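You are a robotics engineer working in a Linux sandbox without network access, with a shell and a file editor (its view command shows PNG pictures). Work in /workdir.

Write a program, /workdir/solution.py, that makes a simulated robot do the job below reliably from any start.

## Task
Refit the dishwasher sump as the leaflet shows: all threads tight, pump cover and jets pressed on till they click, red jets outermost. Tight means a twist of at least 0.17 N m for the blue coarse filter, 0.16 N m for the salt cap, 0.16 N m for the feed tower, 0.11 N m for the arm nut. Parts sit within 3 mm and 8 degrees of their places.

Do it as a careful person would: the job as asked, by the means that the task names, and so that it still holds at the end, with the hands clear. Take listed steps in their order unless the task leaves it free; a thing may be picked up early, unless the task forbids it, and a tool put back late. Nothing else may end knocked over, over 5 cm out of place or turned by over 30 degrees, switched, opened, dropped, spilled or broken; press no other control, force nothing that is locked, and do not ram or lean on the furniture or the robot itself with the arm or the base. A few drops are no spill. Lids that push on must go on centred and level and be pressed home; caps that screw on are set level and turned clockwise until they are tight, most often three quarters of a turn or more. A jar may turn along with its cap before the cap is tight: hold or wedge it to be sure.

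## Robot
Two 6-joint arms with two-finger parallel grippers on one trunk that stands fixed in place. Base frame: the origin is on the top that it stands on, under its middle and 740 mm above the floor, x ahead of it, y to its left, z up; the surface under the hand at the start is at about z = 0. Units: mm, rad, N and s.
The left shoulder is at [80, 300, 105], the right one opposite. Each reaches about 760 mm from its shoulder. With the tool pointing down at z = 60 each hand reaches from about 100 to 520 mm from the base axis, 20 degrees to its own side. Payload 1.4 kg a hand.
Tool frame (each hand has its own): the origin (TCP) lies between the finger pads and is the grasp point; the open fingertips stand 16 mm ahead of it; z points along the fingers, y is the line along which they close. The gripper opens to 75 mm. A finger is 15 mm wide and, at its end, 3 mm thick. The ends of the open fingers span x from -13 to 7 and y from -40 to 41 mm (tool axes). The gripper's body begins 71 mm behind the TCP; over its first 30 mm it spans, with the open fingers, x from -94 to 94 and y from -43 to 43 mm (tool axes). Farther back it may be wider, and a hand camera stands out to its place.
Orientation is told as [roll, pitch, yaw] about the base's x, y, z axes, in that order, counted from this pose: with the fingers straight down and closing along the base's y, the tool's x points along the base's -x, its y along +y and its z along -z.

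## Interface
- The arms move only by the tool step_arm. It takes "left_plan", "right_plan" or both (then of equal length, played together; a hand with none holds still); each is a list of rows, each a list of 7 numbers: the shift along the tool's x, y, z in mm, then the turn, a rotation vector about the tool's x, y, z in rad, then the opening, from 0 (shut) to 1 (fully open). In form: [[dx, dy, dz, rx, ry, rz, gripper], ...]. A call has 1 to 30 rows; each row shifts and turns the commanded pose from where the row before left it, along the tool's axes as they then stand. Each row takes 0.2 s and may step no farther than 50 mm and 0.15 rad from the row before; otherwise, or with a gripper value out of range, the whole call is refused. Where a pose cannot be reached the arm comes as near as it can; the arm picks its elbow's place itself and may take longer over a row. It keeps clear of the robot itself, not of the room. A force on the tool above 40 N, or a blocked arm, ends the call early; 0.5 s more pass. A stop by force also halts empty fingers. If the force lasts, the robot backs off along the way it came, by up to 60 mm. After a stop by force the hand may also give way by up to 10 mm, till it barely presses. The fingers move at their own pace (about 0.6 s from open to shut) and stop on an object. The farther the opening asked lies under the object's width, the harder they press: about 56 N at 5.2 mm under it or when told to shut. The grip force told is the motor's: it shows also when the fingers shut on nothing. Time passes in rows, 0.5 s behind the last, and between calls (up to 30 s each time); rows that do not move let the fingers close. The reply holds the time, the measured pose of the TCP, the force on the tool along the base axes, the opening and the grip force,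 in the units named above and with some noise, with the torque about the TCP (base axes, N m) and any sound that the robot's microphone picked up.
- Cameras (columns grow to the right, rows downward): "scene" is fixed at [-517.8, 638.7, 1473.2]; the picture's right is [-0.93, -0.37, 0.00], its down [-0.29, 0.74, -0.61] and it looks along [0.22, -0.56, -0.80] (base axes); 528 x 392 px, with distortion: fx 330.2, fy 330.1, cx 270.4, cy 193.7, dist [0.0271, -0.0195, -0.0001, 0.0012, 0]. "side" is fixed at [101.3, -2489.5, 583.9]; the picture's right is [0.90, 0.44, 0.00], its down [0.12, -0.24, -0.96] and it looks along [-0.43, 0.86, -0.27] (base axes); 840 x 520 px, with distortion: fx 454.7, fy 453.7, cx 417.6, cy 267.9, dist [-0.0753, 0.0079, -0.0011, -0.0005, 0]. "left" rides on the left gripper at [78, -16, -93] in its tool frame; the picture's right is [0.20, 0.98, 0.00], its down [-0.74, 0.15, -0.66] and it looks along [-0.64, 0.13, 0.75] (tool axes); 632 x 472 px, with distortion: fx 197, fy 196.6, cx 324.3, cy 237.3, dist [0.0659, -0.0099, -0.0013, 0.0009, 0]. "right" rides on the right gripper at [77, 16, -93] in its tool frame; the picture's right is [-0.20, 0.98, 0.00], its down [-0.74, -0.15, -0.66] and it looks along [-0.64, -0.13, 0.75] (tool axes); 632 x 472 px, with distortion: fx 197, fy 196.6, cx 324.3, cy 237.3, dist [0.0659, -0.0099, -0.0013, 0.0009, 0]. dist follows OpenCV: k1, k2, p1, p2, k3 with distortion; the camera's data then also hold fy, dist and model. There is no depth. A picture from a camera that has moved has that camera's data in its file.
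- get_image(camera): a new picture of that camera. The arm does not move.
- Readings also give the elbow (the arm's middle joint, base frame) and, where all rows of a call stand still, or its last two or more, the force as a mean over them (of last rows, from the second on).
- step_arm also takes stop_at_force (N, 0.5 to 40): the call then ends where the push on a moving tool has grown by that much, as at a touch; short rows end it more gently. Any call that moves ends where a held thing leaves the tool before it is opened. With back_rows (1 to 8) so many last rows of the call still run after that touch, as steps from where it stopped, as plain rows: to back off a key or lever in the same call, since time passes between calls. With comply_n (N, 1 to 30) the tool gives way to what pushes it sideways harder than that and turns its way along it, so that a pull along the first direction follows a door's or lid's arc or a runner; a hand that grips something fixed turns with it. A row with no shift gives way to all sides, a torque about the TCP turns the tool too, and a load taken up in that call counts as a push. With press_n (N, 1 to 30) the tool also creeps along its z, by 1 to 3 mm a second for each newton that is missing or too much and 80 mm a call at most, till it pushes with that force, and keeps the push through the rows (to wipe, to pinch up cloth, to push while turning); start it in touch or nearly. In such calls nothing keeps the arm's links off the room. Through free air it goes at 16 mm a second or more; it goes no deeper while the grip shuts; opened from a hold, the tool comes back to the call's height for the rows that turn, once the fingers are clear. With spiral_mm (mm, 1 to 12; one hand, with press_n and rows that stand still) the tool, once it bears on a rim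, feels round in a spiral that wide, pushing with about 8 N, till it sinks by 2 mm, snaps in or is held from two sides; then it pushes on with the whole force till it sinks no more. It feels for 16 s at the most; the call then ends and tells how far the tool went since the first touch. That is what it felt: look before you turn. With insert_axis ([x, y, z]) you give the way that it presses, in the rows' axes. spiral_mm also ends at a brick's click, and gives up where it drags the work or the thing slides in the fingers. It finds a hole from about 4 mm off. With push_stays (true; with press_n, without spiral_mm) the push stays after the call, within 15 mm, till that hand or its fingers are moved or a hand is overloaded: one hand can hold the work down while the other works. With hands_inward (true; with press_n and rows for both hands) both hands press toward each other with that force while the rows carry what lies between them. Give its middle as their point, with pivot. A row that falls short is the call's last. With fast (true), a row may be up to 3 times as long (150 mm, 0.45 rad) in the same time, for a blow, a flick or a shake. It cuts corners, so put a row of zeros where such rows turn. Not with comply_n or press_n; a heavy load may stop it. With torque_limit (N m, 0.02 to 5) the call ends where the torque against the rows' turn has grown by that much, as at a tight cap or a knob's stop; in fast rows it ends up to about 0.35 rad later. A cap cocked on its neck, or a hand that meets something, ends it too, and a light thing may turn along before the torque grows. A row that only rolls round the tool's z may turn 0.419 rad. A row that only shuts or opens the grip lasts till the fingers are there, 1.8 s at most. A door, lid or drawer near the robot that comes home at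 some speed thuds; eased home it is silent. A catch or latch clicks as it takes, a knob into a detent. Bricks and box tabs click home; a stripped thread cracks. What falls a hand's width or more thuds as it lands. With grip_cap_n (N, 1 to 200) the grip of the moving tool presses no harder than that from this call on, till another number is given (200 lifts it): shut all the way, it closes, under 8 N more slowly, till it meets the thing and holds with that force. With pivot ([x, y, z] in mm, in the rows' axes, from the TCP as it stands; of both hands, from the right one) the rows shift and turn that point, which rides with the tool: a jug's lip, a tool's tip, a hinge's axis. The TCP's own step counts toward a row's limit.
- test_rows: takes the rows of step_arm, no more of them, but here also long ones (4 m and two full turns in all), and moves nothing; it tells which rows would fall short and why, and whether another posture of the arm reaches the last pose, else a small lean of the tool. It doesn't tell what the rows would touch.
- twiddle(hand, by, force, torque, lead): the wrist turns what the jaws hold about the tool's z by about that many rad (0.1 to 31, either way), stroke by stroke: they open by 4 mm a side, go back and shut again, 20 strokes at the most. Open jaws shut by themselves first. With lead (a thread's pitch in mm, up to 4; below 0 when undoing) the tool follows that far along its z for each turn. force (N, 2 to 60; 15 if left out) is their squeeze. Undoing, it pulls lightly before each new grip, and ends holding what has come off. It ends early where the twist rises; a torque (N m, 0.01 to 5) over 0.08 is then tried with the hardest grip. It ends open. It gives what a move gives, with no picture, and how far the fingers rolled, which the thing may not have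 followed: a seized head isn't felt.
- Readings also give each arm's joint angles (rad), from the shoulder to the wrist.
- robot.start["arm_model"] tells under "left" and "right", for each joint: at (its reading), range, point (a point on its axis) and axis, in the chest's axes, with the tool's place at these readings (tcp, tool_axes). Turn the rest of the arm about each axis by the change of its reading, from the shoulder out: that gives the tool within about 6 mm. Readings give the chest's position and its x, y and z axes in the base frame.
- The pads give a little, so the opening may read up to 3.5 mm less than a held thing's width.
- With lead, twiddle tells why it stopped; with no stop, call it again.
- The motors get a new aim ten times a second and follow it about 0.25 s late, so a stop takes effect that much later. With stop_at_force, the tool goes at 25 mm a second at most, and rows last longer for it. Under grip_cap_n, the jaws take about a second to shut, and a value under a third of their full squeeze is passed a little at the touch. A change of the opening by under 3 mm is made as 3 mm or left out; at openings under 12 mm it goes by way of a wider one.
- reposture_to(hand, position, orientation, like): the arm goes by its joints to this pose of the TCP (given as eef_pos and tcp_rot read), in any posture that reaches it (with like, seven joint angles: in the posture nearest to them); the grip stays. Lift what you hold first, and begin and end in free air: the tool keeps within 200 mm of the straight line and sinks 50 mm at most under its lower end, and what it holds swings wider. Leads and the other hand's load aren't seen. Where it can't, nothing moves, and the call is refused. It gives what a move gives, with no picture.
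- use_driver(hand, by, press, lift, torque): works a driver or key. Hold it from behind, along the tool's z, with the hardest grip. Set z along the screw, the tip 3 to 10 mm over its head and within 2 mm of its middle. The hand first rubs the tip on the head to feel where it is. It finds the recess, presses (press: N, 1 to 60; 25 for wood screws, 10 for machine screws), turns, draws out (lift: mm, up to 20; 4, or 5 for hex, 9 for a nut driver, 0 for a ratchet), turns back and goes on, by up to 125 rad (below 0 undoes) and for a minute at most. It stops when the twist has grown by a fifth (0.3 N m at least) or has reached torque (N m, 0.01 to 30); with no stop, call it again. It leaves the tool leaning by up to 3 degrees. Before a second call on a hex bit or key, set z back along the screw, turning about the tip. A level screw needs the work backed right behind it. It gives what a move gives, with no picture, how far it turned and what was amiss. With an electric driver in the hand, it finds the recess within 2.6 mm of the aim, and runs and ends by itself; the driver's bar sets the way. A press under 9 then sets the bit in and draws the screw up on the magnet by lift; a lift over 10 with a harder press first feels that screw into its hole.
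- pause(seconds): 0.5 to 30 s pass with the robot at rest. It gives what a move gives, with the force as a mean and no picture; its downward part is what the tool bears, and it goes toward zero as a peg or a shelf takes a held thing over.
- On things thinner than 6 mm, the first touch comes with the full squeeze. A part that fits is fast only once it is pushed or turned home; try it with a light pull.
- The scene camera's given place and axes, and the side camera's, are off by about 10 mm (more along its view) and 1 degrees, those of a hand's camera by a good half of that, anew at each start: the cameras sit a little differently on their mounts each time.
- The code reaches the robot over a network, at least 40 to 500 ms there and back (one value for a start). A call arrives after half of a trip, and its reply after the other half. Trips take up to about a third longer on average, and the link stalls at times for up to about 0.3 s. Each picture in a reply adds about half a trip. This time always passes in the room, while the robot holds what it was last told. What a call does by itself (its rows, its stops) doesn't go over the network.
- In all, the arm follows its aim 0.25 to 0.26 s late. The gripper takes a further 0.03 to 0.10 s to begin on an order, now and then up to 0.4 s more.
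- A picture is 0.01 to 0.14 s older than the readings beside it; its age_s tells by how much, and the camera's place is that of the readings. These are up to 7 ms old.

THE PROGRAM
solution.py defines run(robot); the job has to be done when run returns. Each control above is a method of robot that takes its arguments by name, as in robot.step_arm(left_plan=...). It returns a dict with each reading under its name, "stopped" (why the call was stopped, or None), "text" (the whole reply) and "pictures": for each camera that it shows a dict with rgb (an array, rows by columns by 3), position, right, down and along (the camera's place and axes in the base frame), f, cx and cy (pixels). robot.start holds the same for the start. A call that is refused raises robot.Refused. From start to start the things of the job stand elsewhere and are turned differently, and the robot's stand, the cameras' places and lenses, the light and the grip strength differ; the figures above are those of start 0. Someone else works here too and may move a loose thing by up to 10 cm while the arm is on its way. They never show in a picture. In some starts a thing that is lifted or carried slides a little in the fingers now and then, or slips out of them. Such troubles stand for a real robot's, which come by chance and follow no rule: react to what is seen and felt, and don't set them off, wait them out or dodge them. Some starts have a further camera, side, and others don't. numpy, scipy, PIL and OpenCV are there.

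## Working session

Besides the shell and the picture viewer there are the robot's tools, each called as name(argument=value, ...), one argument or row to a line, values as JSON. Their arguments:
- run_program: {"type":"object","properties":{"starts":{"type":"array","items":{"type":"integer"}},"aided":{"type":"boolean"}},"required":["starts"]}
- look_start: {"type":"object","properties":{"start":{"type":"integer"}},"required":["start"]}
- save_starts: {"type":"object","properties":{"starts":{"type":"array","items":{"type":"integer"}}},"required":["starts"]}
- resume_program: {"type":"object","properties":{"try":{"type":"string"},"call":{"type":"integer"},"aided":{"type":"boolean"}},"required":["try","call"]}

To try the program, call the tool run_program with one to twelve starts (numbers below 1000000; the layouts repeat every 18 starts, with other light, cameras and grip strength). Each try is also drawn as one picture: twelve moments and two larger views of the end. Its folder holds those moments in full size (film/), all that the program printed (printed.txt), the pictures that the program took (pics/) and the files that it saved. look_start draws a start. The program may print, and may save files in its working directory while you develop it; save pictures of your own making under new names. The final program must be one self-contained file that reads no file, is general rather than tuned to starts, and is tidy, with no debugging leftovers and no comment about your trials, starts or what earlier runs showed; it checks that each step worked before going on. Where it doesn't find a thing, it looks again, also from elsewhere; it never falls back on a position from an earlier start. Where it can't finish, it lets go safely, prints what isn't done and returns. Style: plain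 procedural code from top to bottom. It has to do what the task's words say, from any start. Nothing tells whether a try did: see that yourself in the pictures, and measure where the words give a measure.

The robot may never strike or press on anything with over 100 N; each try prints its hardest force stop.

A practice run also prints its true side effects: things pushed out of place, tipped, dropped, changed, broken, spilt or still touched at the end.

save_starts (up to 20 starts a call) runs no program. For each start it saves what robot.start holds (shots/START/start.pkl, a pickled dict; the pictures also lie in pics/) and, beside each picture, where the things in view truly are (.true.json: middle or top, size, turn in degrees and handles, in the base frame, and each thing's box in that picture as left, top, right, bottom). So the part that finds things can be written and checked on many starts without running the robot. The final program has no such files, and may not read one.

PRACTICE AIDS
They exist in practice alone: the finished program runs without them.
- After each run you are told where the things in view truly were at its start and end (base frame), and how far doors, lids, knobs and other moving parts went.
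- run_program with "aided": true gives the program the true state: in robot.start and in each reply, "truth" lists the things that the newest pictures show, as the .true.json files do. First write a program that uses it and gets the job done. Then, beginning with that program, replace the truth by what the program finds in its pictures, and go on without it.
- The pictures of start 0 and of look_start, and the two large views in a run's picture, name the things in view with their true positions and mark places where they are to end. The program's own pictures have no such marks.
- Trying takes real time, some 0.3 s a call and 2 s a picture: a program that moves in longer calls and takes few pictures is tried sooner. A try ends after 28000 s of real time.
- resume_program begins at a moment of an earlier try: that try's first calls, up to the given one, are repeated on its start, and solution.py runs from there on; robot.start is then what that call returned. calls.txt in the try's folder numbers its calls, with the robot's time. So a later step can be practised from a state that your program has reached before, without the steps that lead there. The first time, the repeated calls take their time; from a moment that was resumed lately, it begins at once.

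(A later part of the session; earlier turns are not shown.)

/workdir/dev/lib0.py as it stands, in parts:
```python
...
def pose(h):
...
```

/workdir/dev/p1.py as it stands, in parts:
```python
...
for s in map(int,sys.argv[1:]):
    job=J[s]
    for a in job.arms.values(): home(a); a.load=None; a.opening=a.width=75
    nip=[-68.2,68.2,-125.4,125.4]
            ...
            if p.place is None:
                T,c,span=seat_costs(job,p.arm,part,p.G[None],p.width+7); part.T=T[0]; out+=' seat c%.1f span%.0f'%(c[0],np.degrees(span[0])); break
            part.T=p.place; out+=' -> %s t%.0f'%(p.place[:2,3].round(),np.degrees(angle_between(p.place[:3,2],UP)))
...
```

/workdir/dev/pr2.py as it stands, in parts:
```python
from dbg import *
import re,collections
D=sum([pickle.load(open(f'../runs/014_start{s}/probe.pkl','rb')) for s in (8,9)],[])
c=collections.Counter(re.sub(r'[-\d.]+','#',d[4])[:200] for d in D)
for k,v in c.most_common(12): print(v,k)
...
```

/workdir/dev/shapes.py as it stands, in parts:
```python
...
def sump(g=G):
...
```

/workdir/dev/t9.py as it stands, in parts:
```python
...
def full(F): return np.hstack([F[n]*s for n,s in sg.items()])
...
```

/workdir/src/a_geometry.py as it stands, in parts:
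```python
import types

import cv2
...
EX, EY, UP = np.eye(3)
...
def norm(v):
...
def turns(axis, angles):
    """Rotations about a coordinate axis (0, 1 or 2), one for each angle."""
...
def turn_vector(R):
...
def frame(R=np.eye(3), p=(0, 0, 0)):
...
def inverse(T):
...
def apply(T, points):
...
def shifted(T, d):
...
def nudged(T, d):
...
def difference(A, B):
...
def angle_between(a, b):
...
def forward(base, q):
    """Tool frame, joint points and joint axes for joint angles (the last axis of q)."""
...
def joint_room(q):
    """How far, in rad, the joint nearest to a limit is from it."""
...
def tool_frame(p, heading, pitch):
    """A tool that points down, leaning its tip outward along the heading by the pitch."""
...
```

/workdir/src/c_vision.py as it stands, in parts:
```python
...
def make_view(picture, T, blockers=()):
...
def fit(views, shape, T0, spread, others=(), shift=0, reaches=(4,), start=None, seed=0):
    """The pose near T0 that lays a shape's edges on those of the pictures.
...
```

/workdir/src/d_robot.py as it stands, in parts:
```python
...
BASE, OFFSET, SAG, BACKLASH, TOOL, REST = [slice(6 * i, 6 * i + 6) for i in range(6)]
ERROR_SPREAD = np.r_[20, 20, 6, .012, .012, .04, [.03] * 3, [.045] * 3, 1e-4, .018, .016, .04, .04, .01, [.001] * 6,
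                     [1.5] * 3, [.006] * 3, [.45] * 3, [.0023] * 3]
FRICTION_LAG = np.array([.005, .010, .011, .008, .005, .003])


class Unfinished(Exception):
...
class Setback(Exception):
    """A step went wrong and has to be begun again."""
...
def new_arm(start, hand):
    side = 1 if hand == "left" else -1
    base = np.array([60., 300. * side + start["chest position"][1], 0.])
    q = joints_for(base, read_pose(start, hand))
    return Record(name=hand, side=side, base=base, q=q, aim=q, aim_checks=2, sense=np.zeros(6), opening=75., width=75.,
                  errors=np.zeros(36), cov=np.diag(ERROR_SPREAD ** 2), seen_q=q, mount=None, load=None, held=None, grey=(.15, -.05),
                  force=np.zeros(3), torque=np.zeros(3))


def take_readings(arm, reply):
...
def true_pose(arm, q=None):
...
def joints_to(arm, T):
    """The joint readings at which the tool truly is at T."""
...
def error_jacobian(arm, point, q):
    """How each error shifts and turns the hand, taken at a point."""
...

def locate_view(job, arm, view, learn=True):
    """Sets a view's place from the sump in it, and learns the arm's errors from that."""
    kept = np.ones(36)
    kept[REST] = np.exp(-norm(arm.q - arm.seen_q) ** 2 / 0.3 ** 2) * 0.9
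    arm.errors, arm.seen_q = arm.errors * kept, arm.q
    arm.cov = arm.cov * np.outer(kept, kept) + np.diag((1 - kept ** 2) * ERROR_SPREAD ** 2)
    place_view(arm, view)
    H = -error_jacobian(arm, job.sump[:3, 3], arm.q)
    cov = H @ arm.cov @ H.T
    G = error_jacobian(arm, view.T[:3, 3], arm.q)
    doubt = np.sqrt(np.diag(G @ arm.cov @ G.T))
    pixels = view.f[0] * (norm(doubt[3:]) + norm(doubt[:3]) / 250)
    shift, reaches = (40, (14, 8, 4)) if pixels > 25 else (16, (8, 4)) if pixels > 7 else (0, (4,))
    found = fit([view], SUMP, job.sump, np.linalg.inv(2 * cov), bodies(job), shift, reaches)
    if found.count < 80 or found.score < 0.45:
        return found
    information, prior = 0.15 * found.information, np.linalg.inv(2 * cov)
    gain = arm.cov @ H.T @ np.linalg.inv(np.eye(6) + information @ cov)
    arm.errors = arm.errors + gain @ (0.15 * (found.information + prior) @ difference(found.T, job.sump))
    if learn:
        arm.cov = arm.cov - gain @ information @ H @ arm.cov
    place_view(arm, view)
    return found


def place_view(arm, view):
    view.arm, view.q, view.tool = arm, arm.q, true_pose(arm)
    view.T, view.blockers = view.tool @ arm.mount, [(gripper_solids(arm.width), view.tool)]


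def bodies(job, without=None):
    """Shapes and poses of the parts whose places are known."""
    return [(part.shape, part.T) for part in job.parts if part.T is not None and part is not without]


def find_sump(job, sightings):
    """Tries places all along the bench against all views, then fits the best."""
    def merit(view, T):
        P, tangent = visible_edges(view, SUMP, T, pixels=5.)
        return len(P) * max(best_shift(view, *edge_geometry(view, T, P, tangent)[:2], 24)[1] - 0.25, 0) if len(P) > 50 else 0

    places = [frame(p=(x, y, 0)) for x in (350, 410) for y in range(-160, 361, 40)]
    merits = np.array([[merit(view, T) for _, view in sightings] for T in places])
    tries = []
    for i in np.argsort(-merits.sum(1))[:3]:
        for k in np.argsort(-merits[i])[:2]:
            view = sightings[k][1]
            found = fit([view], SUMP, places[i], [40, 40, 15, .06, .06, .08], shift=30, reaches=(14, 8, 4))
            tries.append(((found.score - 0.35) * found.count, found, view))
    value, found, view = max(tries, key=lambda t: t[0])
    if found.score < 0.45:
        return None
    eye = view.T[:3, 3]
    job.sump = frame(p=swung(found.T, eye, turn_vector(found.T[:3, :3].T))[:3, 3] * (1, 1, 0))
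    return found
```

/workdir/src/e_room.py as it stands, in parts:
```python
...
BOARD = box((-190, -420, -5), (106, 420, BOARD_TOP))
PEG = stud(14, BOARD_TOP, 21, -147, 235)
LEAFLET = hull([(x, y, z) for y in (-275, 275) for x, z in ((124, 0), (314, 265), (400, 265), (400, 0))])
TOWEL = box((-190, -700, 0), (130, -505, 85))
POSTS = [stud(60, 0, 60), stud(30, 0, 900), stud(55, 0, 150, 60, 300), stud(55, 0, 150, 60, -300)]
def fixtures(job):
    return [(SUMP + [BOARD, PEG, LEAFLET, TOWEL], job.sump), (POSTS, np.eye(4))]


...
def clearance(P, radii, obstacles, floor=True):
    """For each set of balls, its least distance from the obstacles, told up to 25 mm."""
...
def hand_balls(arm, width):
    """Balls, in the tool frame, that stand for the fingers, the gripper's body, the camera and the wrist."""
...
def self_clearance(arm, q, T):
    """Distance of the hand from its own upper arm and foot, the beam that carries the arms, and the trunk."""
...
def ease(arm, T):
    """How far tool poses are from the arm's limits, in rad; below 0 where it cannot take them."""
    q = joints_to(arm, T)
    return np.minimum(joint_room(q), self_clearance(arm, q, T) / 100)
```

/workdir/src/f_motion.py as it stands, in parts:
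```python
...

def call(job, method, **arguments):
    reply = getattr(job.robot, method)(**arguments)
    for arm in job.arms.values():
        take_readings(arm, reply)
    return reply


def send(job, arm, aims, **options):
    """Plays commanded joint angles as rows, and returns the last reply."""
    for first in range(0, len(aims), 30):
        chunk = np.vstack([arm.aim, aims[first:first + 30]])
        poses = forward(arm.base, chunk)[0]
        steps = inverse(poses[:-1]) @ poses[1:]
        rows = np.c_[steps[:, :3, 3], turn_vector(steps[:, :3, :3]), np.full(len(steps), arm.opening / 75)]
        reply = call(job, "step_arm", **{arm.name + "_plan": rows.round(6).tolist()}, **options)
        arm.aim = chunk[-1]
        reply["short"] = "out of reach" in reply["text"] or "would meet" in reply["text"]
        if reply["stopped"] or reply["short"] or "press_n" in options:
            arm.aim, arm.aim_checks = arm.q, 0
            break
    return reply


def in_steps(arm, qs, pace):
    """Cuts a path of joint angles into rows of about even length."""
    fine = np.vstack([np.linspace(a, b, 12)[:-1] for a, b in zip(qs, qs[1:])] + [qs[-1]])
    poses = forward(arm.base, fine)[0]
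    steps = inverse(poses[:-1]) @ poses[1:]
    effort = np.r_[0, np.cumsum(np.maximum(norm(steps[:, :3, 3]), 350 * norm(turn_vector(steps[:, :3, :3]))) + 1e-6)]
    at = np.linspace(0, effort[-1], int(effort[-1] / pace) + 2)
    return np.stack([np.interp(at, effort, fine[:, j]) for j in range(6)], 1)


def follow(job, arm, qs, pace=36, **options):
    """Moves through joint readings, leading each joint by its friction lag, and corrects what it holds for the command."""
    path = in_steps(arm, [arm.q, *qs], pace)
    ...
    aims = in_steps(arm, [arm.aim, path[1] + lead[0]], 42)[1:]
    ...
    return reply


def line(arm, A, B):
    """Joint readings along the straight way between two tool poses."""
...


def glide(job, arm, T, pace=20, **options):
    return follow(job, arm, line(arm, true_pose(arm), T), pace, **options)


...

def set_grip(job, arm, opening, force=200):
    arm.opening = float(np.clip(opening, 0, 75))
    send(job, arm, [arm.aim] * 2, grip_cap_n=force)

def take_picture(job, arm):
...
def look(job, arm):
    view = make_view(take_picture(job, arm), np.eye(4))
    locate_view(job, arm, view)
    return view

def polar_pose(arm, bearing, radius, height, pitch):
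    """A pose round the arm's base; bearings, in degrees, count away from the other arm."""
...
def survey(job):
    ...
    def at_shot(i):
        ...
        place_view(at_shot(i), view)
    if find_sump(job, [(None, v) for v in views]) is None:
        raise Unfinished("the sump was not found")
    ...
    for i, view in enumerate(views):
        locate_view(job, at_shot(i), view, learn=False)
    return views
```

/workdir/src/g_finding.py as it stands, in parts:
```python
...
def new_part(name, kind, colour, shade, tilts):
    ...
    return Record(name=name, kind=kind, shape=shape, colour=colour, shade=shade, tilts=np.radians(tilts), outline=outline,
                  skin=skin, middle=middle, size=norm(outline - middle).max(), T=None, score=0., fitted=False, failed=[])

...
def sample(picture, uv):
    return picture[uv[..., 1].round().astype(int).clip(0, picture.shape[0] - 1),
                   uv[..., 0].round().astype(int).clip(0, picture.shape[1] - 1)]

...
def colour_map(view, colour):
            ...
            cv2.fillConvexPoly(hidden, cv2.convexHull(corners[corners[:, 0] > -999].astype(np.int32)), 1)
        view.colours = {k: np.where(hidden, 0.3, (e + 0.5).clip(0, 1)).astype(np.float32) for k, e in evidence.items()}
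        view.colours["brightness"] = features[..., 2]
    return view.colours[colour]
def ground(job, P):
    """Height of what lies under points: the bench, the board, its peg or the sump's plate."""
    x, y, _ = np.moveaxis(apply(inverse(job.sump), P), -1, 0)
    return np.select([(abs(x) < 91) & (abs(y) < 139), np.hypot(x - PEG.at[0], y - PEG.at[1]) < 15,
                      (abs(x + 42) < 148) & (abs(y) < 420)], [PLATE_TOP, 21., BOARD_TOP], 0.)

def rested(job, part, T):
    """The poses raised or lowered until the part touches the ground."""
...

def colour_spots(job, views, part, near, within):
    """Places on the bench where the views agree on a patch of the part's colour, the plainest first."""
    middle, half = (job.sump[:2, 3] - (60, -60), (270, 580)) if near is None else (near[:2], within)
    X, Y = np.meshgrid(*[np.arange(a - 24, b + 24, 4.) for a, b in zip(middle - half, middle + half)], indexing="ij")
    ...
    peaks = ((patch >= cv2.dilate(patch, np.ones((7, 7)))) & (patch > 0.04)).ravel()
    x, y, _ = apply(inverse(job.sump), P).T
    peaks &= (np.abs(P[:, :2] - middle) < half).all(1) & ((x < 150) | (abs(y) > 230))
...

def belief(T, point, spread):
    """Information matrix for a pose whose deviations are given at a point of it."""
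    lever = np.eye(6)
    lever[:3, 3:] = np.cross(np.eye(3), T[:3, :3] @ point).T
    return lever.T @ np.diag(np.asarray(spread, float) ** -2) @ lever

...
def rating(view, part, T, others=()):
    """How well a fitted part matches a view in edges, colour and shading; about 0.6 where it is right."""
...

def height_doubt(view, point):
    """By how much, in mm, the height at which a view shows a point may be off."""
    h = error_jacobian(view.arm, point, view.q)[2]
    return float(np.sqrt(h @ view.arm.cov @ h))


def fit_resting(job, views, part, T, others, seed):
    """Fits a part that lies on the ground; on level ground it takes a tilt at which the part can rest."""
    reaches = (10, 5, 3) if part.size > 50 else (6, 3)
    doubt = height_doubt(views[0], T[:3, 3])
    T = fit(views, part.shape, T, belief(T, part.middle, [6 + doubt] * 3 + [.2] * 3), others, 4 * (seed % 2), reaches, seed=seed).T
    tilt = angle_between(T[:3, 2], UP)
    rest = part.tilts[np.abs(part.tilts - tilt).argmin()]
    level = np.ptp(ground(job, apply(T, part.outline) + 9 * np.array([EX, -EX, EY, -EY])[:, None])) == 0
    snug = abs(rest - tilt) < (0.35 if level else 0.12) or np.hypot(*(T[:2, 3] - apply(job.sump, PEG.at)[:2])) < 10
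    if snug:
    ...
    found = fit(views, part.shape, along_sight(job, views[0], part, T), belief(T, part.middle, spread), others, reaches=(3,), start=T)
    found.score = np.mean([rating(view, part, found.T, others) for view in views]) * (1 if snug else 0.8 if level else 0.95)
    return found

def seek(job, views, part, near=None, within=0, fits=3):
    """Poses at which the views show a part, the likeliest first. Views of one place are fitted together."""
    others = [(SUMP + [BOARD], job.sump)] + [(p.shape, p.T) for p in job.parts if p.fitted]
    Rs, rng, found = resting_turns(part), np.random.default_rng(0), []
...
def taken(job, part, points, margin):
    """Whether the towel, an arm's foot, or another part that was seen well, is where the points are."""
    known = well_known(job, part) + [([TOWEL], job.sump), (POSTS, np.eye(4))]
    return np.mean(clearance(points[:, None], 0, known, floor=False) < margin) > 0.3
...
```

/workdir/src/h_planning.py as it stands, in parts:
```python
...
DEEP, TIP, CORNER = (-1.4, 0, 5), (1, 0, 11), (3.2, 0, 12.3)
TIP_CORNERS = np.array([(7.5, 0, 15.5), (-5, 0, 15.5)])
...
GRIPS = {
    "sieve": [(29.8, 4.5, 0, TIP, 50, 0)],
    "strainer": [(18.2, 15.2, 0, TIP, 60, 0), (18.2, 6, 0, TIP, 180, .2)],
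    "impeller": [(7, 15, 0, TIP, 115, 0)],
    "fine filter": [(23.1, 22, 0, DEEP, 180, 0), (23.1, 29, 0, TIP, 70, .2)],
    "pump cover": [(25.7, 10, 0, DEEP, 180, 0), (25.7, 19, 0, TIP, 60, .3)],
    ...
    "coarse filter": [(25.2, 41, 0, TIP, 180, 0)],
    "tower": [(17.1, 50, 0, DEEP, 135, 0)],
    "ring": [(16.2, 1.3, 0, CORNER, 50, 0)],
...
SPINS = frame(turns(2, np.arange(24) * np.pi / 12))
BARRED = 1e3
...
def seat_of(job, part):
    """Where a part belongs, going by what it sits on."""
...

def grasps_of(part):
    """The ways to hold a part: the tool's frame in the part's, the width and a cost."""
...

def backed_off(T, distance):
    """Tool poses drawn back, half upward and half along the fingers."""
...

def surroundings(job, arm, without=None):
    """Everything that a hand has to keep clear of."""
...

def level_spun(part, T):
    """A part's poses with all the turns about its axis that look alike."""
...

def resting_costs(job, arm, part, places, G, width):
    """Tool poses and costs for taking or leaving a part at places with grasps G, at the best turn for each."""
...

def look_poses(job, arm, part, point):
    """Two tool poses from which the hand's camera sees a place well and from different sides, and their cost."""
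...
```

View /workdir/tmp/a.png

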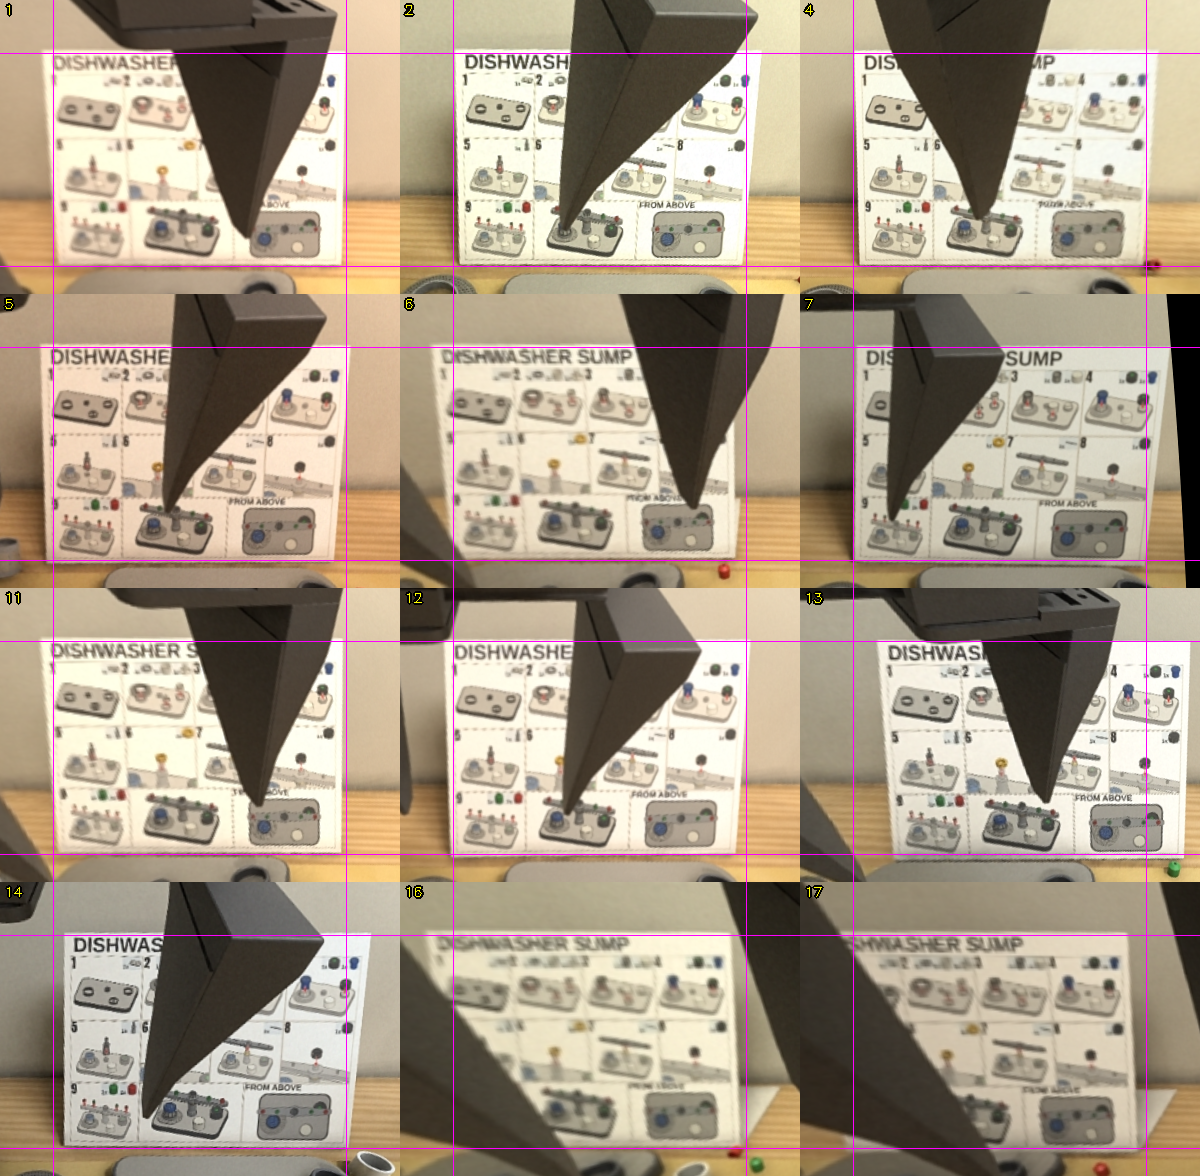

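```bash
cd /workdir; free -m | head -2; cp -r src tmp/src_ctx3; python - <<'E'
import re
def sub(f,a,b,n=1):
    s=open('src/'+f).read(); assert a in s,(f,a); open('src/'+f,'w').write(s.replace(a,b) if n==0 else s.replace(a,b,n))
# ---- d_robot
s=open('src/d_robot.py').read()
a=s.index('def locate_view'); b=s.index('def place_view')
s=s[:a]+'''def locate_view(job, arm, view, learn=True):
    """Sets a view's place from the sump in it, and learns the arm's errors and the sump's drift from that."""
    kept = np.ones(36)
    kept[REST] = np.exp(-norm(arm.q - arm.seen_q) ** 2 / 0.3 ** 2) * 0.9
    arm.errors, arm.seen_q = arm.errors * kept, arm.q
    arm.cov = arm.cov * np.outer(kept, kept) + np.diag((1 - kept ** 2) * ERROR_SPREAD ** 2)
    place_view(arm, view)
    H = -error_jacobian(arm, job.sump[:3, 3], arm.q)
    cov = H @ arm.cov @ H.T + job.drift
    G = error_jacobian(arm, view.T[:3, 3], arm.q)
    doubt = np.sqrt(np.diag(G @ arm.cov @ G.T + job.drift))
    pixels = view.f[0] * (norm(doubt[3:]) + norm(doubt[:3]) / 250)
    shift, reaches = (40, (14, 8, 4)) if pixels > 25 else (16, (8, 4)) if pixels > 7 else (0, (4,))
    prior = np.linalg.inv(2 * cov)
    found = fit([view], SUMP, job.sump, prior, bodies(job), shift, reaches)
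    if found.count < 80 or found.score < 0.45:
        return found
    information = 0.15 * found.information
    share = np.linalg.inv(np.eye(6) + information @ cov)
    pull = share @ (0.15 * (found.information + prior) @ difference(found.T, job.sump))
    arm.errors = arm.errors + arm.cov @ H.T @ pull
    move_sump(job, nudged(job.sump, job.drift @ pull))
    if learn:
        arm.cov = arm.cov - arm.cov @ H.T @ share @ information @ H @ arm.cov
        job.drift = job.drift - job.drift @ share @ information @ job.drift
    place_view(arm, view)
    return found


def move_sump(job, T):
    for part in job.parts:
        if part.seated:
            part.T = T @ inverse(job.sump) @ part.T
    job.sump = T


def allow_drift(job, distance):
    """The sump stands loose on its board, so it may have slid this far."""
    job.drift = job.drift + np.diag([1, 1, 0, 0, 0, 1e-4]) * distance ** 2


'''+s[b:]
s=s.replace("job.sump = frame(p=swung","job.sump = job.board = frame(p=swung")
s=s.replace('''def find_sump(job, sightings):''','def find_sump(job, views):').replace('for _, view in sightings','for view in views').replace('sightings[k][1]','views[k]')
s=s.replace('''FRICTION_LAG = np.array([.005, .010, .011, .008, .005, .003])
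''','''FRICTION_LAG = np.array([.005, .010, .011, .008, .005, .003])
STIFFNESS = np.array([80., 80, 80, 10, 10, 10])
''')
s=s.replace('''mount=None, load=None, held=None, grey=(.15, -.05),
                  force=np.zeros(3), torque=np.zeros(3))''','''mount=None, grey=(.15, -.05),
                  load=None, held=None, force=np.zeros(3), torque=np.zeros(3))''')
open('src/d_robot.py','w').write(s)
# ---- e_room
sub('e_room.py','((124, 0), (314, 265), (400, 265), (400, 0))','((135, 0), (300, 265), (400, 265), (400, 0))')
sub('e_room.py','[(SUMP + [BOARD, PEG, LEAFLET, TOWEL], job.sump), (POSTS, np.eye(4))]','[(SUMP, job.sump), ([BOARD, PEG, LEAFLET, TOWEL], job.board), (POSTS, np.eye(4))]')
sub('e_room.py','return np.minimum(joint_room(q), self_clearance(arm, q, T) / 100)','return np.minimum(joint_room(q), 0.03 + self_clearance(arm, q, T) / 100)')
# ---- f_motion
s=open('src/f_motion.py').read()
a=s.index('def call'); b=s.index('def in_steps')
s=s[:a]+'''def send(job, arm, aims, **options):
    """Plays commanded joint angles as rows, and returns the last reply."""
    for first in range(0, len(aims), 30):
        chunk = np.vstack([arm.aim, aims[first:first + 30]])
        poses = forward(arm.base, chunk)[0]
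        steps = inverse(poses[:-1]) @ poses[1:]
        rows = np.c_[steps[:, :3, 3], turn_vector(steps[:, :3, :3]), np.full(len(steps), arm.opening / 75)]
        reply = job.robot.step_arm(**{arm.name + "_plan": rows.round(6).tolist()}, **options)
        take_readings(arm, reply)
        arm.aim = chunk[-1]
        job.clicks += len(re.findall(r"heard:.*(snap|click)", reply["text"]))
        reply["short"] = "out of reach" in reply["text"]
        if reply["stopped"] or reply["short"]:
            arm.aim, arm.aim_checks = arm.q, 0
            break
    if arm.load:
        arm.load.T = true_pose(arm) @ arm.held
        if arm.opening == 0 and arm.width < 5:
            raise Setback("it slipped out of the fingers")
    return reply


'''+s[b:]
a=s.index('def follow'); b=s.index('def line')
s=s[:a]+'''def follow(job, arm, qs, pace=36, down=None, **options):
    """Moves through joint readings, leading each joint by its friction lag.

    With down, the hand is in touch and bears down with that many newtons. In free air, the miss at the end
    corrects what is taken to be the commanded pose.
    """
    path = in_steps(arm, [arm.q, *qs], pace)
    aims = path[1:] + FRICTION_LAG * np.tanh(np.diff(path, axis=0) * min(len(path) - 1, 4) / 0.005)
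    if down:
        T, points, axes = forward(arm.base, path[1:])
        levers = apply(T, [arm.held[:3, 3] if arm.load else 14 * UP]) - points
        aims = aims - np.cross(axes, levers)[..., 2] * down / 1000 / STIFFNESS
    aims = np.vstack([in_steps(arm, [a, b], 46)[1:] for a, b in zip([arm.aim, *aims], aims)])
    reply = send(job, arm, aims, **options)
    if down is None and not (reply["stopped"] or reply["short"]):
        arm.aim_checks += 1
        arm.aim = arm.aim + (arm.q - path[-1]).clip(-.06, .06) * max(1 / arm.aim_checks, 0.35)
    return reply


'''+s[b:]
s=s.replace('''def glide(job, arm, T, pace=20, **options):
    return follow(job, arm, line(arm, true_pose(arm), T), pace, **options)''','''def glide(job, arm, T, pace=20, down=None):
    return follow(job, arm, line(arm, true_pose(arm), T), pace, down)''')
s=s.replace('''def set_grip(job, arm, opening, force=200):
    arm.opening = float(np.clip(opening, 0, 75))
    send(job, arm, [arm.aim] * 2, grip_cap_n=force)''','''def set_grip(job, arm, opening):
    arm.opening = float(np.clip(opening, 0, 75))
    send(job, arm, [arm.aim] * 2)''')
s=s.replace('''    view = make_view(take_picture(job, arm), np.eye(4))
    locate_view(job, arm, view)
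    return view''','''    """A picture from a hand, placed by the sump; if that isn't where it was, it is sought further out."""
    view, drift = make_view(take_picture(job, arm), np.eye(4)), job.drift
    for slide in (0, 6, 25):
        allow_drift(job, slide)
        found = locate_view(job, arm, view)
        note(job, "    sump", slide, found.count, found.score, difference(job.sump, job.board)[[0, 1, 5]] * (1, 1, 57.3))
        if found.count < 250 or found.score >= 0.45:
            return view
    job.drift = drift
    return view''')
s=s.replace("find_sump(job, [(None, v) for v in views])","find_sump(job, views)")
s=s.replace('''        locate_view(job, at_shot(i), view, learn=False)
''','''        locate_view(job, at_shot(i), view, learn=False)
        view.slopes = None
''')
open('src/f_motion.py','w').write(s)
sub('a_geometry.py','import types\n','import re\nimport types\n')
open('src/a_geometry.py','a').write('''

def note(job, *a):  # DEV
    if hasattr(job.robot, "note"): job.robot.note(*a)  # DEV


def snap(job, *a):  # DEV
    if hasattr(job.robot, "snap"): job.robot.snap(job, *a)  # DEV
''')
# ---- g_finding
sub('g_finding.py','''    x, y, _ = np.moveaxis(apply(inverse(job.sump), P), -1, 0)
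    return np.select([(abs(x) < 91) & (abs(y) < 139), np.hypot(x - PEG.at[0], y - PEG.at[1]) < 15,
''','''    x, y, _ = np.moveaxis(apply(inverse(job.board), P), -1, 0)
    return np.select([(abs(apply(inverse(job.sump), P)[..., :2]) < (91, 139)).all(-1), np.hypot(x - PEG.at[0], y - PEG.at[1]) < 15,
''')
sub('g_finding.py','score=0., fitted=False, failed=[])','score=0., places=[],\n                  seated=False, fast=False, failed=[])')
sub('g_finding.py','middle, half = (job.sump[:2, 3]','middle, half = (job.board[:2, 3]')
sub('g_finding.py','x, y, _ = apply(inverse(job.sump), P).T','x, y, _ = apply(inverse(job.board), P).T')
sub('g_finding.py','apply(job.sump, PEG.at)','apply(job.board, PEG.at)')
sub('g_finding.py','others = [(SUMP + [BOARD], job.sump)] + [(p.shape, p.T) for p in job.parts if p.fitted]','others = mounted(job, part) + [([BOARD], job.board)]')
sub('g_finding.py','[([TOWEL], job.sump)','[([TOWEL], job.board)')
sub('g_finding.py','.clip(0, 1)).astype(np.float32) for k','.clip(0, 1)).astype(np.float16) for k')
sub('g_finding.py','view.colours["brightness"] = features[..., 2]','view.colours["brightness"] = features[..., 2].astype(np.float16)')
sub('g_finding.py','.clip(0, picture.shape[1] - 1)]','.clip(0, picture.shape[1] - 1)].astype(float)')
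sub('g_finding.py','''def colour_spots(''','''def mounted(job, without):
    """The sump and what sits on it."""
    return [(SUMP, job.sump)] + [(p.shape, p.T) for p in job.parts if p.seated and p is not without]


def colour_spots(''')
sub('g_finding.py','''def belief(T, point, spread):
    """Information matrix for a pose whose deviations are given at a point of it."""
    lever = np.eye(6)
    lever[:3, 3:] = np.cross(np.eye(3), T[:3, :3] @ point).T
''','''def belief(T, point, spread, axes=np.eye(3)):
    """Information matrix for a pose whose deviations are given at a point of it, along and about some axes."""
    lever = np.kron(np.eye(2), axes.T)
    lever[:3, 3:] = axes.T @ np.cross(np.eye(3), T[:3, :3] @ point).T
''')
sub('g_finding.py','''    found.score = np.mean([rating(view, part, found.T, others) for view in views]) * (1 if snug else 0.8 if level else 0.95)
''','''    singly = [fit([v], part.shape, found.T, [.6] * 3 + [.004] * 3, others, reaches=()).T if views[1:] else found.T for v in views]
    found.score = np.mean([rating(v, part, T, others) for v, T in zip(views, singly)]) * (1 if snug else 0.8 if level else 0.95)
''')
sub('g_finding.py','''def height_doubt(view, point):
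    """By how much, in mm, the height at which a view shows a point may be off."""
    h = error_jacobian(view.arm, point, view.q)[2]
    return float(np.sqrt(h @ view.arm.cov @ h))
''','''def height_doubt(view, point):
    """By how much, in mm, the height at which a view shows a point may be off."""
    h = error_jacobian(view.arm, point, view.q)[2]
    return float(np.sqrt(h @ view.arm.cov @ h))


def learn_height(job, view, part, T):
    """Corrects an arm's errors by how far a resting part seems to float, and returns the part's pose after that."""
    arm, J = view.arm, error_jacobian(view.arm, T[:3, 3], view.q)
    gain = arm.cov @ J[2] / (J[2] @ arm.cov @ J[2] + 2.5 ** 2)
    change = gain * (rested(job, part, T) - T)[2, 3]
    arm.errors, arm.cov = arm.errors + change, arm.cov - np.outer(gain, J[2] @ arm.cov)
    return nudged(T, J @ change)
''')
E
grep -n "fitted\b" src/*.py
```

```text
               total        used        free      shared  buff/cache   available
Mem:            3984         310        3728          13         140        3674
src/g_finding.py:190:    """How well a fitted part matches a view in edges, colour and shading; about 0.6 where it is right."""
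src/g_finding.py:239:    """Poses at which the views show a part, the likeliest first. Views of one place are fitted together."""
```

```bash
cd /workdir; python - <<'E'
def sub(f,a,b):
    s=open('src/'+f).read(); assert a in s,(f,a); open('src/'+f,'w').write(s.replace(a,b,1))
f='h_planning.py'
sub(f,'''    "tower": [(17.1, 50, 0, DEEP, 135, 0)],''','''    "tower": [(17.1, 50, 0, DEEP, 135, 0), (8.1, 70, 0, TIP, 135, 2)],''')
s=open('src/'+f).read()
a=s.index('def grasps_of'); b=s.index('def backed_off')
s=s[:a]+'''def grasps_of(part, arm):
    """The ways to hold a part: the tool's frames in the part's, the widths and the costs."""
    grasps = []
    for half, tip, along, pad, most, cost in GRIPS[part.kind]:
        for lean in np.radians([a for a in np.arange(-175, 181, 5) if abs(a) <= most and (abs(a) < 60 or a % 10 == 0)]):
            height = tip + max(3.5, ((TIP_CORNERS - pad) @ (np.sin(lean), 0, np.cos(lean))).max())
            grasps.append((tool_frame((along, 0, height), 0, lean), pad, 2 * half, cost))
    if part.kind in ("jet", "fine filter", "coarse filter"):
        grasps += [(frame(turns(0, side * np.pi / 2), part.middle), (x, 0, 11), 2 * part.middle[2], 2)
                   for side in (1, -1) for x in (-2, 1, 4)]
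    G, pads, widths, costs = map(np.array, zip(*grasps))
    G = shifted(G, -(G[:, :3, :3] @ pads[..., None])[..., 0])
    balls, radii = hand_balls(arm, 40)
    clear = clearance(apply(G, balls[radii > 5]), radii[radii > 5], [(part.shape, np.eye(4))], floor=False) > 5
    return G[clear], widths[clear], costs[clear]


'''+s[b:]
a=s.index('def surroundings'); b=s.index('def level_spun')
s=s[:a]+'''def rest_pose(arm):
    return polar_pose(arm, *SURVEY[-1])


def surroundings(job, arm, without=None):
    """Everything that a hand has to keep clear of; the other hand is at rest."""
    other = rest_pose(next(a for a in job.arms.values() if a is not arm))
    return fixtures(job) + bodies(job, without) + [([box((-110, -60, -230), (110, 60, 20))], other)]


def strain(arm, T):
    """The cost of tool poses for the arm's limits."""
    room = ease(arm, T)
    return np.where(room > 0.03, 2 * np.clip(1 - room / 0.35, 0, 1) ** 2 + 60 * (0.08 - room).clip(0), BARRED)


def pose_costs(job, arm, part, T, width, raised):
    """The cost of tool poses at a part, and of the raised ones from which they are reached."""
    costs = np.where((T[..., 2, 2] < 0.2) & (abs(T[..., 2, 1]) < 0.6), 0., BARRED)
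    balls, radii = hand_balls(arm, width)
    free = costs < BARRED
    costs[free] = np.where((T[free][:, 2, :3] @ balls.T + T[free][:, 2, 3:] - radii).min(1) > 0.5, 0, BARRED)
    for poses in (T, raised):
        free = costs < BARRED
        costs[free] = np.maximum(costs[free], strain(arm, poses[free]))
    free = costs < BARRED
    if free.any():
        room = clearance(apply(T[free], balls), radii, surroundings(job, arm, part))
        wrist = np.abs(joints_to(arm, T[free])[:, 4:])
        costs[free] += np.where(room > 0.5, 1.5 * np.clip(1 - room / 3.5, 0, 1) ** 2, BARRED) + 0.1 * (wrist ** 2).sum(1)
    return costs


'''+s[b:]
a=s.index('def resting_costs'); b=s.index('def look_poses')
s=s[:a]+'''def resting_costs(job, arm, part, places, G, widths):
    """Tool poses and costs for taking or leaving a part at places with grasps G, at the best turn for each."""
    poses, costs = np.zeros((len(places), len(G), 4, 4)), np.zeros((len(places), len(G)))
    for width, first in [(width, first) for width in set(widths) for first in range(0, len(places), 12)]:
        T = level_spun(part, places[first:first + 12])[:, None] @ G[None, widths == width, None]
        each = pose_costs(job, arm, part, T, min(width, 75), backed_off(T, 40))
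        poses[first:first + 12, widths == width] = np.take_along_axis(T, each.argmin(-1)[..., None, None, None], 2)[:, :, 0]
        costs[first:first + 12, widths == width] = each.min(-1)
    return poses, costs


def seat_costs(job, arm, part, G, width):
    """For each grasp: the part's pose on its seat at the best turn, the cost, and the range of turn round it."""
    seat = seat_of(job, part)
    poses = frame(job.sump[:3, :3], seat.T[:3, 3]) @ SPINS
    T = poses[None] @ G[:, None]
    costs = pose_costs(job, arm, part, T, min(width + 9, 75), shifted(T, (seat.rim + 14 - seat.T[2, 3]) * UP))
    costs += 0.6 * (np.arccos(-G[:, None, 2, 2].clip(-1, 1)) / 0.9) ** 2
    if part.kind == "spray arm":
        costs += 1.5 * np.abs(SPINS[:, 0, 0]) ** 0.5
    span = np.zeros(costs.shape)
    if seat.twist:
        for k in range(1, 5):
            span += (span == k - 1) & (np.maximum(np.roll(costs, k, 1), np.roll(costs, -k, 1)) < np.minimum(costs + 1.5, BARRED))
        costs += np.array([BARRED, 4, 1.2, 0.3, 0])[span.astype(int)]
    best = costs.argmin(1)
    return poses[best], costs.min(1), span[np.arange(len(G)), best] * np.pi / 12


def free_places(job, part):
    """Resting poses on level ground, clear of other things, where a part can be put down to be taken anew."""
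    spots = apply(job.board, [(x, y, 0) for x in range(-230, 80, 20) for y in range(-470, 481, 20)])
    reach = 20 if part.kind == "spray arm" else min(part.size, 40) + 8
    ring = reach * np.vstack([0 * UP, SPINS[::3, :3, 0]])
    under = ground(job, spots[:, None] + ring)
    spots[:, 2] = under[:, 0]
    obstacles = fixtures(job) + bodies(job, part)
    spots = spots[(np.ptp(under, axis=1) == 0) & (under[:, 0] <= BOARD_TOP) & (spots[:, 0] > 165)]
    spots = spots[clearance(spots[:, None] + 2 * ring + 14 * UP, 0, obstacles, floor=False) > 2]
    chosen = [spots[norm(spots - apply(part.T, part.middle)).argmin()]]
    while len(chosen) < 14:
        chosen.append(spots[norm(spots[:, None] - chosen).min(1).argmax()])
    tilts = [t for t in part.tilts if t < 3 and t <= angle_between(part.T[:3, 2], UP) + 0.3]
    Rs = np.vstack([SPINS[:12 if part.kind == "spray arm" else 1, :3, :3] if t == 0 else SPINS[::3, :3, :3] @ turns(1, t)
                    for t in tilts])
    places = rested(job, part, frame(Rs, np.array(chosen)[:, None] - Rs @ part.middle).reshape(-1, 4, 4))
    outlines = apply(places, np.vstack([part.outline[::5], part.skin]))
    level = np.ptp(ground(job, outlines[:, None] + 8 * SPINS[::6, None, :3, 0]), axis=(1, 2)) == 0
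    return places[level & (clearance(outlines + 12 * UP, 0, obstacles, floor=False) > 8)]


def plan(job, part, gap):
    """The first move of the cheapest way to bring a part to its seat, putting it down in between where needed."""
    arms = list(job.arms.values())
    G, widths, own = grasps_of(part, arms[0])
    own = own + 2.5
    picks, costs = map(np.vstack, zip(*[resting_costs(job, arm, part, part.T[None], G, widths + 2 * gap) for arm in arms]))
    for k, T in part.failed:
        costs[k] += 2 * np.exp(-norm((picks[k] - T)[:, :3, :3].reshape(-1, 9)) ** 2 / 0.1)
    direct = np.array([seat_costs(job, arm, part, G, widths[0])[1] for arm in arms]) + BARRED * (widths != widths[0]) * (G[:, 0, 3] ** 2 < 400)
    onward, targets = direct, np.full(direct.shape, -1)
    if (costs + own + direct).min() > 6.5:
        places = free_places(job, part)
        stops = np.stack([resting_costs(job, arm, part, places, G, widths + 14)[1] for arm in arms], 1)
        stops += (0.5 * (places[:, 2, 2] < 0.9) + norm(places[:, :3, 3] - part.T[:3, 3]) / 1000)[:, None, None]
        for _ in range(4 * bool(len(places))):
            through = stops + (stops + own + onward).min((1, 2))[:, None, None]
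            targets, onward = np.where(through.min(0) < direct, through.argmin(0), -1), np.minimum(through.min(0), direct)
    total = costs + own + onward
    k, g = np.unravel_index(total.argmin(), total.shape)
    if total[k, g] < BARRED:
        return Record(arm=arms[k], hand=k, pick=picks[k, g], width=widths[g], opening=min(widths[g] + 2 * gap, 75),
                      place=places[targets[k, g]] if targets[k, g] >= 0 else None, cost=total[k, g], G=G[g])


'''+s[b:]
open('src/'+f,'w').write(s)
E
cd dev; python - <<'E'
s=open('p1.py').read()
s=s.replace("job=J[s]\n","job=J[s]; job.board=job.sump\n").replace("p.width+7","p.width")
open('p1.py','w').write(s)
E
(python p1.py 1 2 4 5 6 7 > ../tmp/o1.txt 2>&1 & python p1.py 11 12 13 14 16 17 > ../tmp/o2.txt 2>&1; wait); cat ../tmp/o1.txt ../tmp/o2.txt | awk '{ if ($0 ~ /->|NONE|!|c[4-9]\.|c[1-9][0-9]\.|Error|File/) print }'
```

```text
1 feed tower     look [0.2 0.4]  | l c6.1 lean70 w34 -> [365. 337.] t0 | l c2.8 lean-35 w34 seat c0.3 span60 4.2s
1 arm nut        look [0.1 0.2]  | r c4.6 lean-35 w31 seat c0.6 span45 0.3s
2 feed tower     look [0.3 3.3]  | l c7.7 lean-90 w34 -> [312. 480.] t91 | l c3.9 lean-50 w34 seat c0.9 span45 3.7s
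2 spray arm      look [0.8 0.2]  | l c4.0 lean-30 w46 seat c1.3 span0 0.4s
4 feed tower     look [0.3 6.4]  | l c5.8 lean60 w34 -> [454. 432.] t0 | l c2.6 lean-20 w34 seat c0.1 span60 3.1s
4 arm nut        look [0.4 3.4]  | l c6.1 lean20 w31 -> [334. 392.] t0 | l c2.8 lean-35 w31 seat c0.3 span60 1.8s
4 green jet      look [6.  1.8]  | r c9.5 lean-100 w16 -> [ 327. -314.] t90 | r c4.3 lean-80 w16 seat c1.5 span0 8.4s
4 red jet        look [4.  2.1]  | r c12.6 lean-170 w16 -> [ 327. -248.] t134 | r c8.1 lean-130 w16 -> [ 334. -257.] t90 | l c3.7 lean45 w16 seat c0.8 span0 24.3s
5 feed tower     look [   1.1 1000. ]  | l c8.1 lean50 w16 -> [317. 637.] t0 | l c2.6 lean-15 w34 seat c0.1 span60 2.8s
5 spray arm      look [0.6 0.2]  | l c4.0 lean-30 w46 seat c1.3 span0 0.6s
5 green jet      look [2.1 0.5]  | r c9.4 lean-140 w16 -> [268. -63.] t90 | r c4.3 lean-80 w16 seat c1.5 span0 9.9s
6 fine filter    look [   0.5 1000. ]  | l c4.1 lean-60 w46 seat c0.8 span0 0.5s
6 feed tower     look [0.2 1.3]  | l c5.9 lean70 w34 -> [276. 407.] t0 | l c2.6 lean-15 w34 seat c0.1 span60 4.4s
6 green jet      look [4.4 0.9]  | r c4.2 lean-70 w16 seat c1.1 span0 0.4s
7 feed tower     look [   0.1 1000. ]  | l c5.6 lean55 w34 -> [443. 434.] t0 | l c2.6 lean-15 w34 seat c0.1 span60 1.9s
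7 arm nut        look [1.  3.5]  | l c7.8 lean35 w31 -> [243. 354.] t0 | l c2.8 lean-30 w31 seat c0.2 span60 1.0s
7 red jet        look [4.6 0.4]  | r c9.5 lean130 w16 -> [ 343. -235.] t90 | r c4.2 lean-70 w16 seat c1.1 span0 8.4s
11 feed tower     look [0.2 4.7]  | l c5.7 lean-50 w34 seat c1.8 span30 0.4s
12 fine filter    look [   0.1 1000. ]  | l c7.1 lean-90 w46 -> [367. 617.] t90 | l c3.4 lean-55 w46 seat c0.7 span0 5.5s
12 arm nut        look [0.5 2.3]  | l c5.7 lean10 w31 -> [172. 472.] t0 | l c2.8 lean-30 w31 seat c0.2 span60 1.1s
14 coarse filter  look [   0.5 1000. ]  | l c4.1 lean-60 w50 seat c0.8 span60 0.2s
14 feed tower     look [0.2 3.6]  | l c6.4 lean-70 w34 -> [286. 438.] t0 | l c2.6 lean-15 w34 seat c0.1 span60 4.6s
14 arm nut        look [0.1 2.8]  | l c6.0 lean40 w31 -> [286. 298.] t0 | l c2.8 lean-30 w31 seat c0.2 span60 1.9s
14 green jet      look [4.3 0.6]  | r c9.8 lean-140 w16 -> [ 257. -142.] t90 | r c4.2 lean-80 w16 seat c1.5 span0 10.5s
14 red jet        look [3.4 1.8]  | r c10.0 lean-180 w18 -> [ 473. -249.] t90 | r c4.2 lean50 w16 seat c1.2 span0 8.7s
16 coarse filter  look [   0.5 1000. ]  | l c7.1 lean-90 w50 -> [286. 572.] t82 | l c3.1 lean-40 w50 seat c0.4 span60 3.9s
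16 feed tower     look [   0.2 1000. ]  | l c7.5 lean-70 w16 -> [328. 590.] t0 | l c2.5 lean-10 w34 seat c0.0 span60 3.2s
16 spray arm      look [1.9 0.8]  | l c4.1 lean25 w46 seat c1.5 span0 0.6s
16 red jet        look [0.3 0.5]  | r c8.3 lean-130 w16 -> [328. -59.] t90 | l c3.8 lean45 w16 seat c0.8 span0 8.3s
17 coarse filter  look [   0.6 1000. ]  | l c7.3 lean-110 w50 -> [290. 591.] t82 | l c3.2 lean-45 w50 seat c0.5 span60 3.7s
17 spray arm      look [1.8 0.5]  | l c5.7 lean25 w33 seat c1.7 span0 0.5s
```

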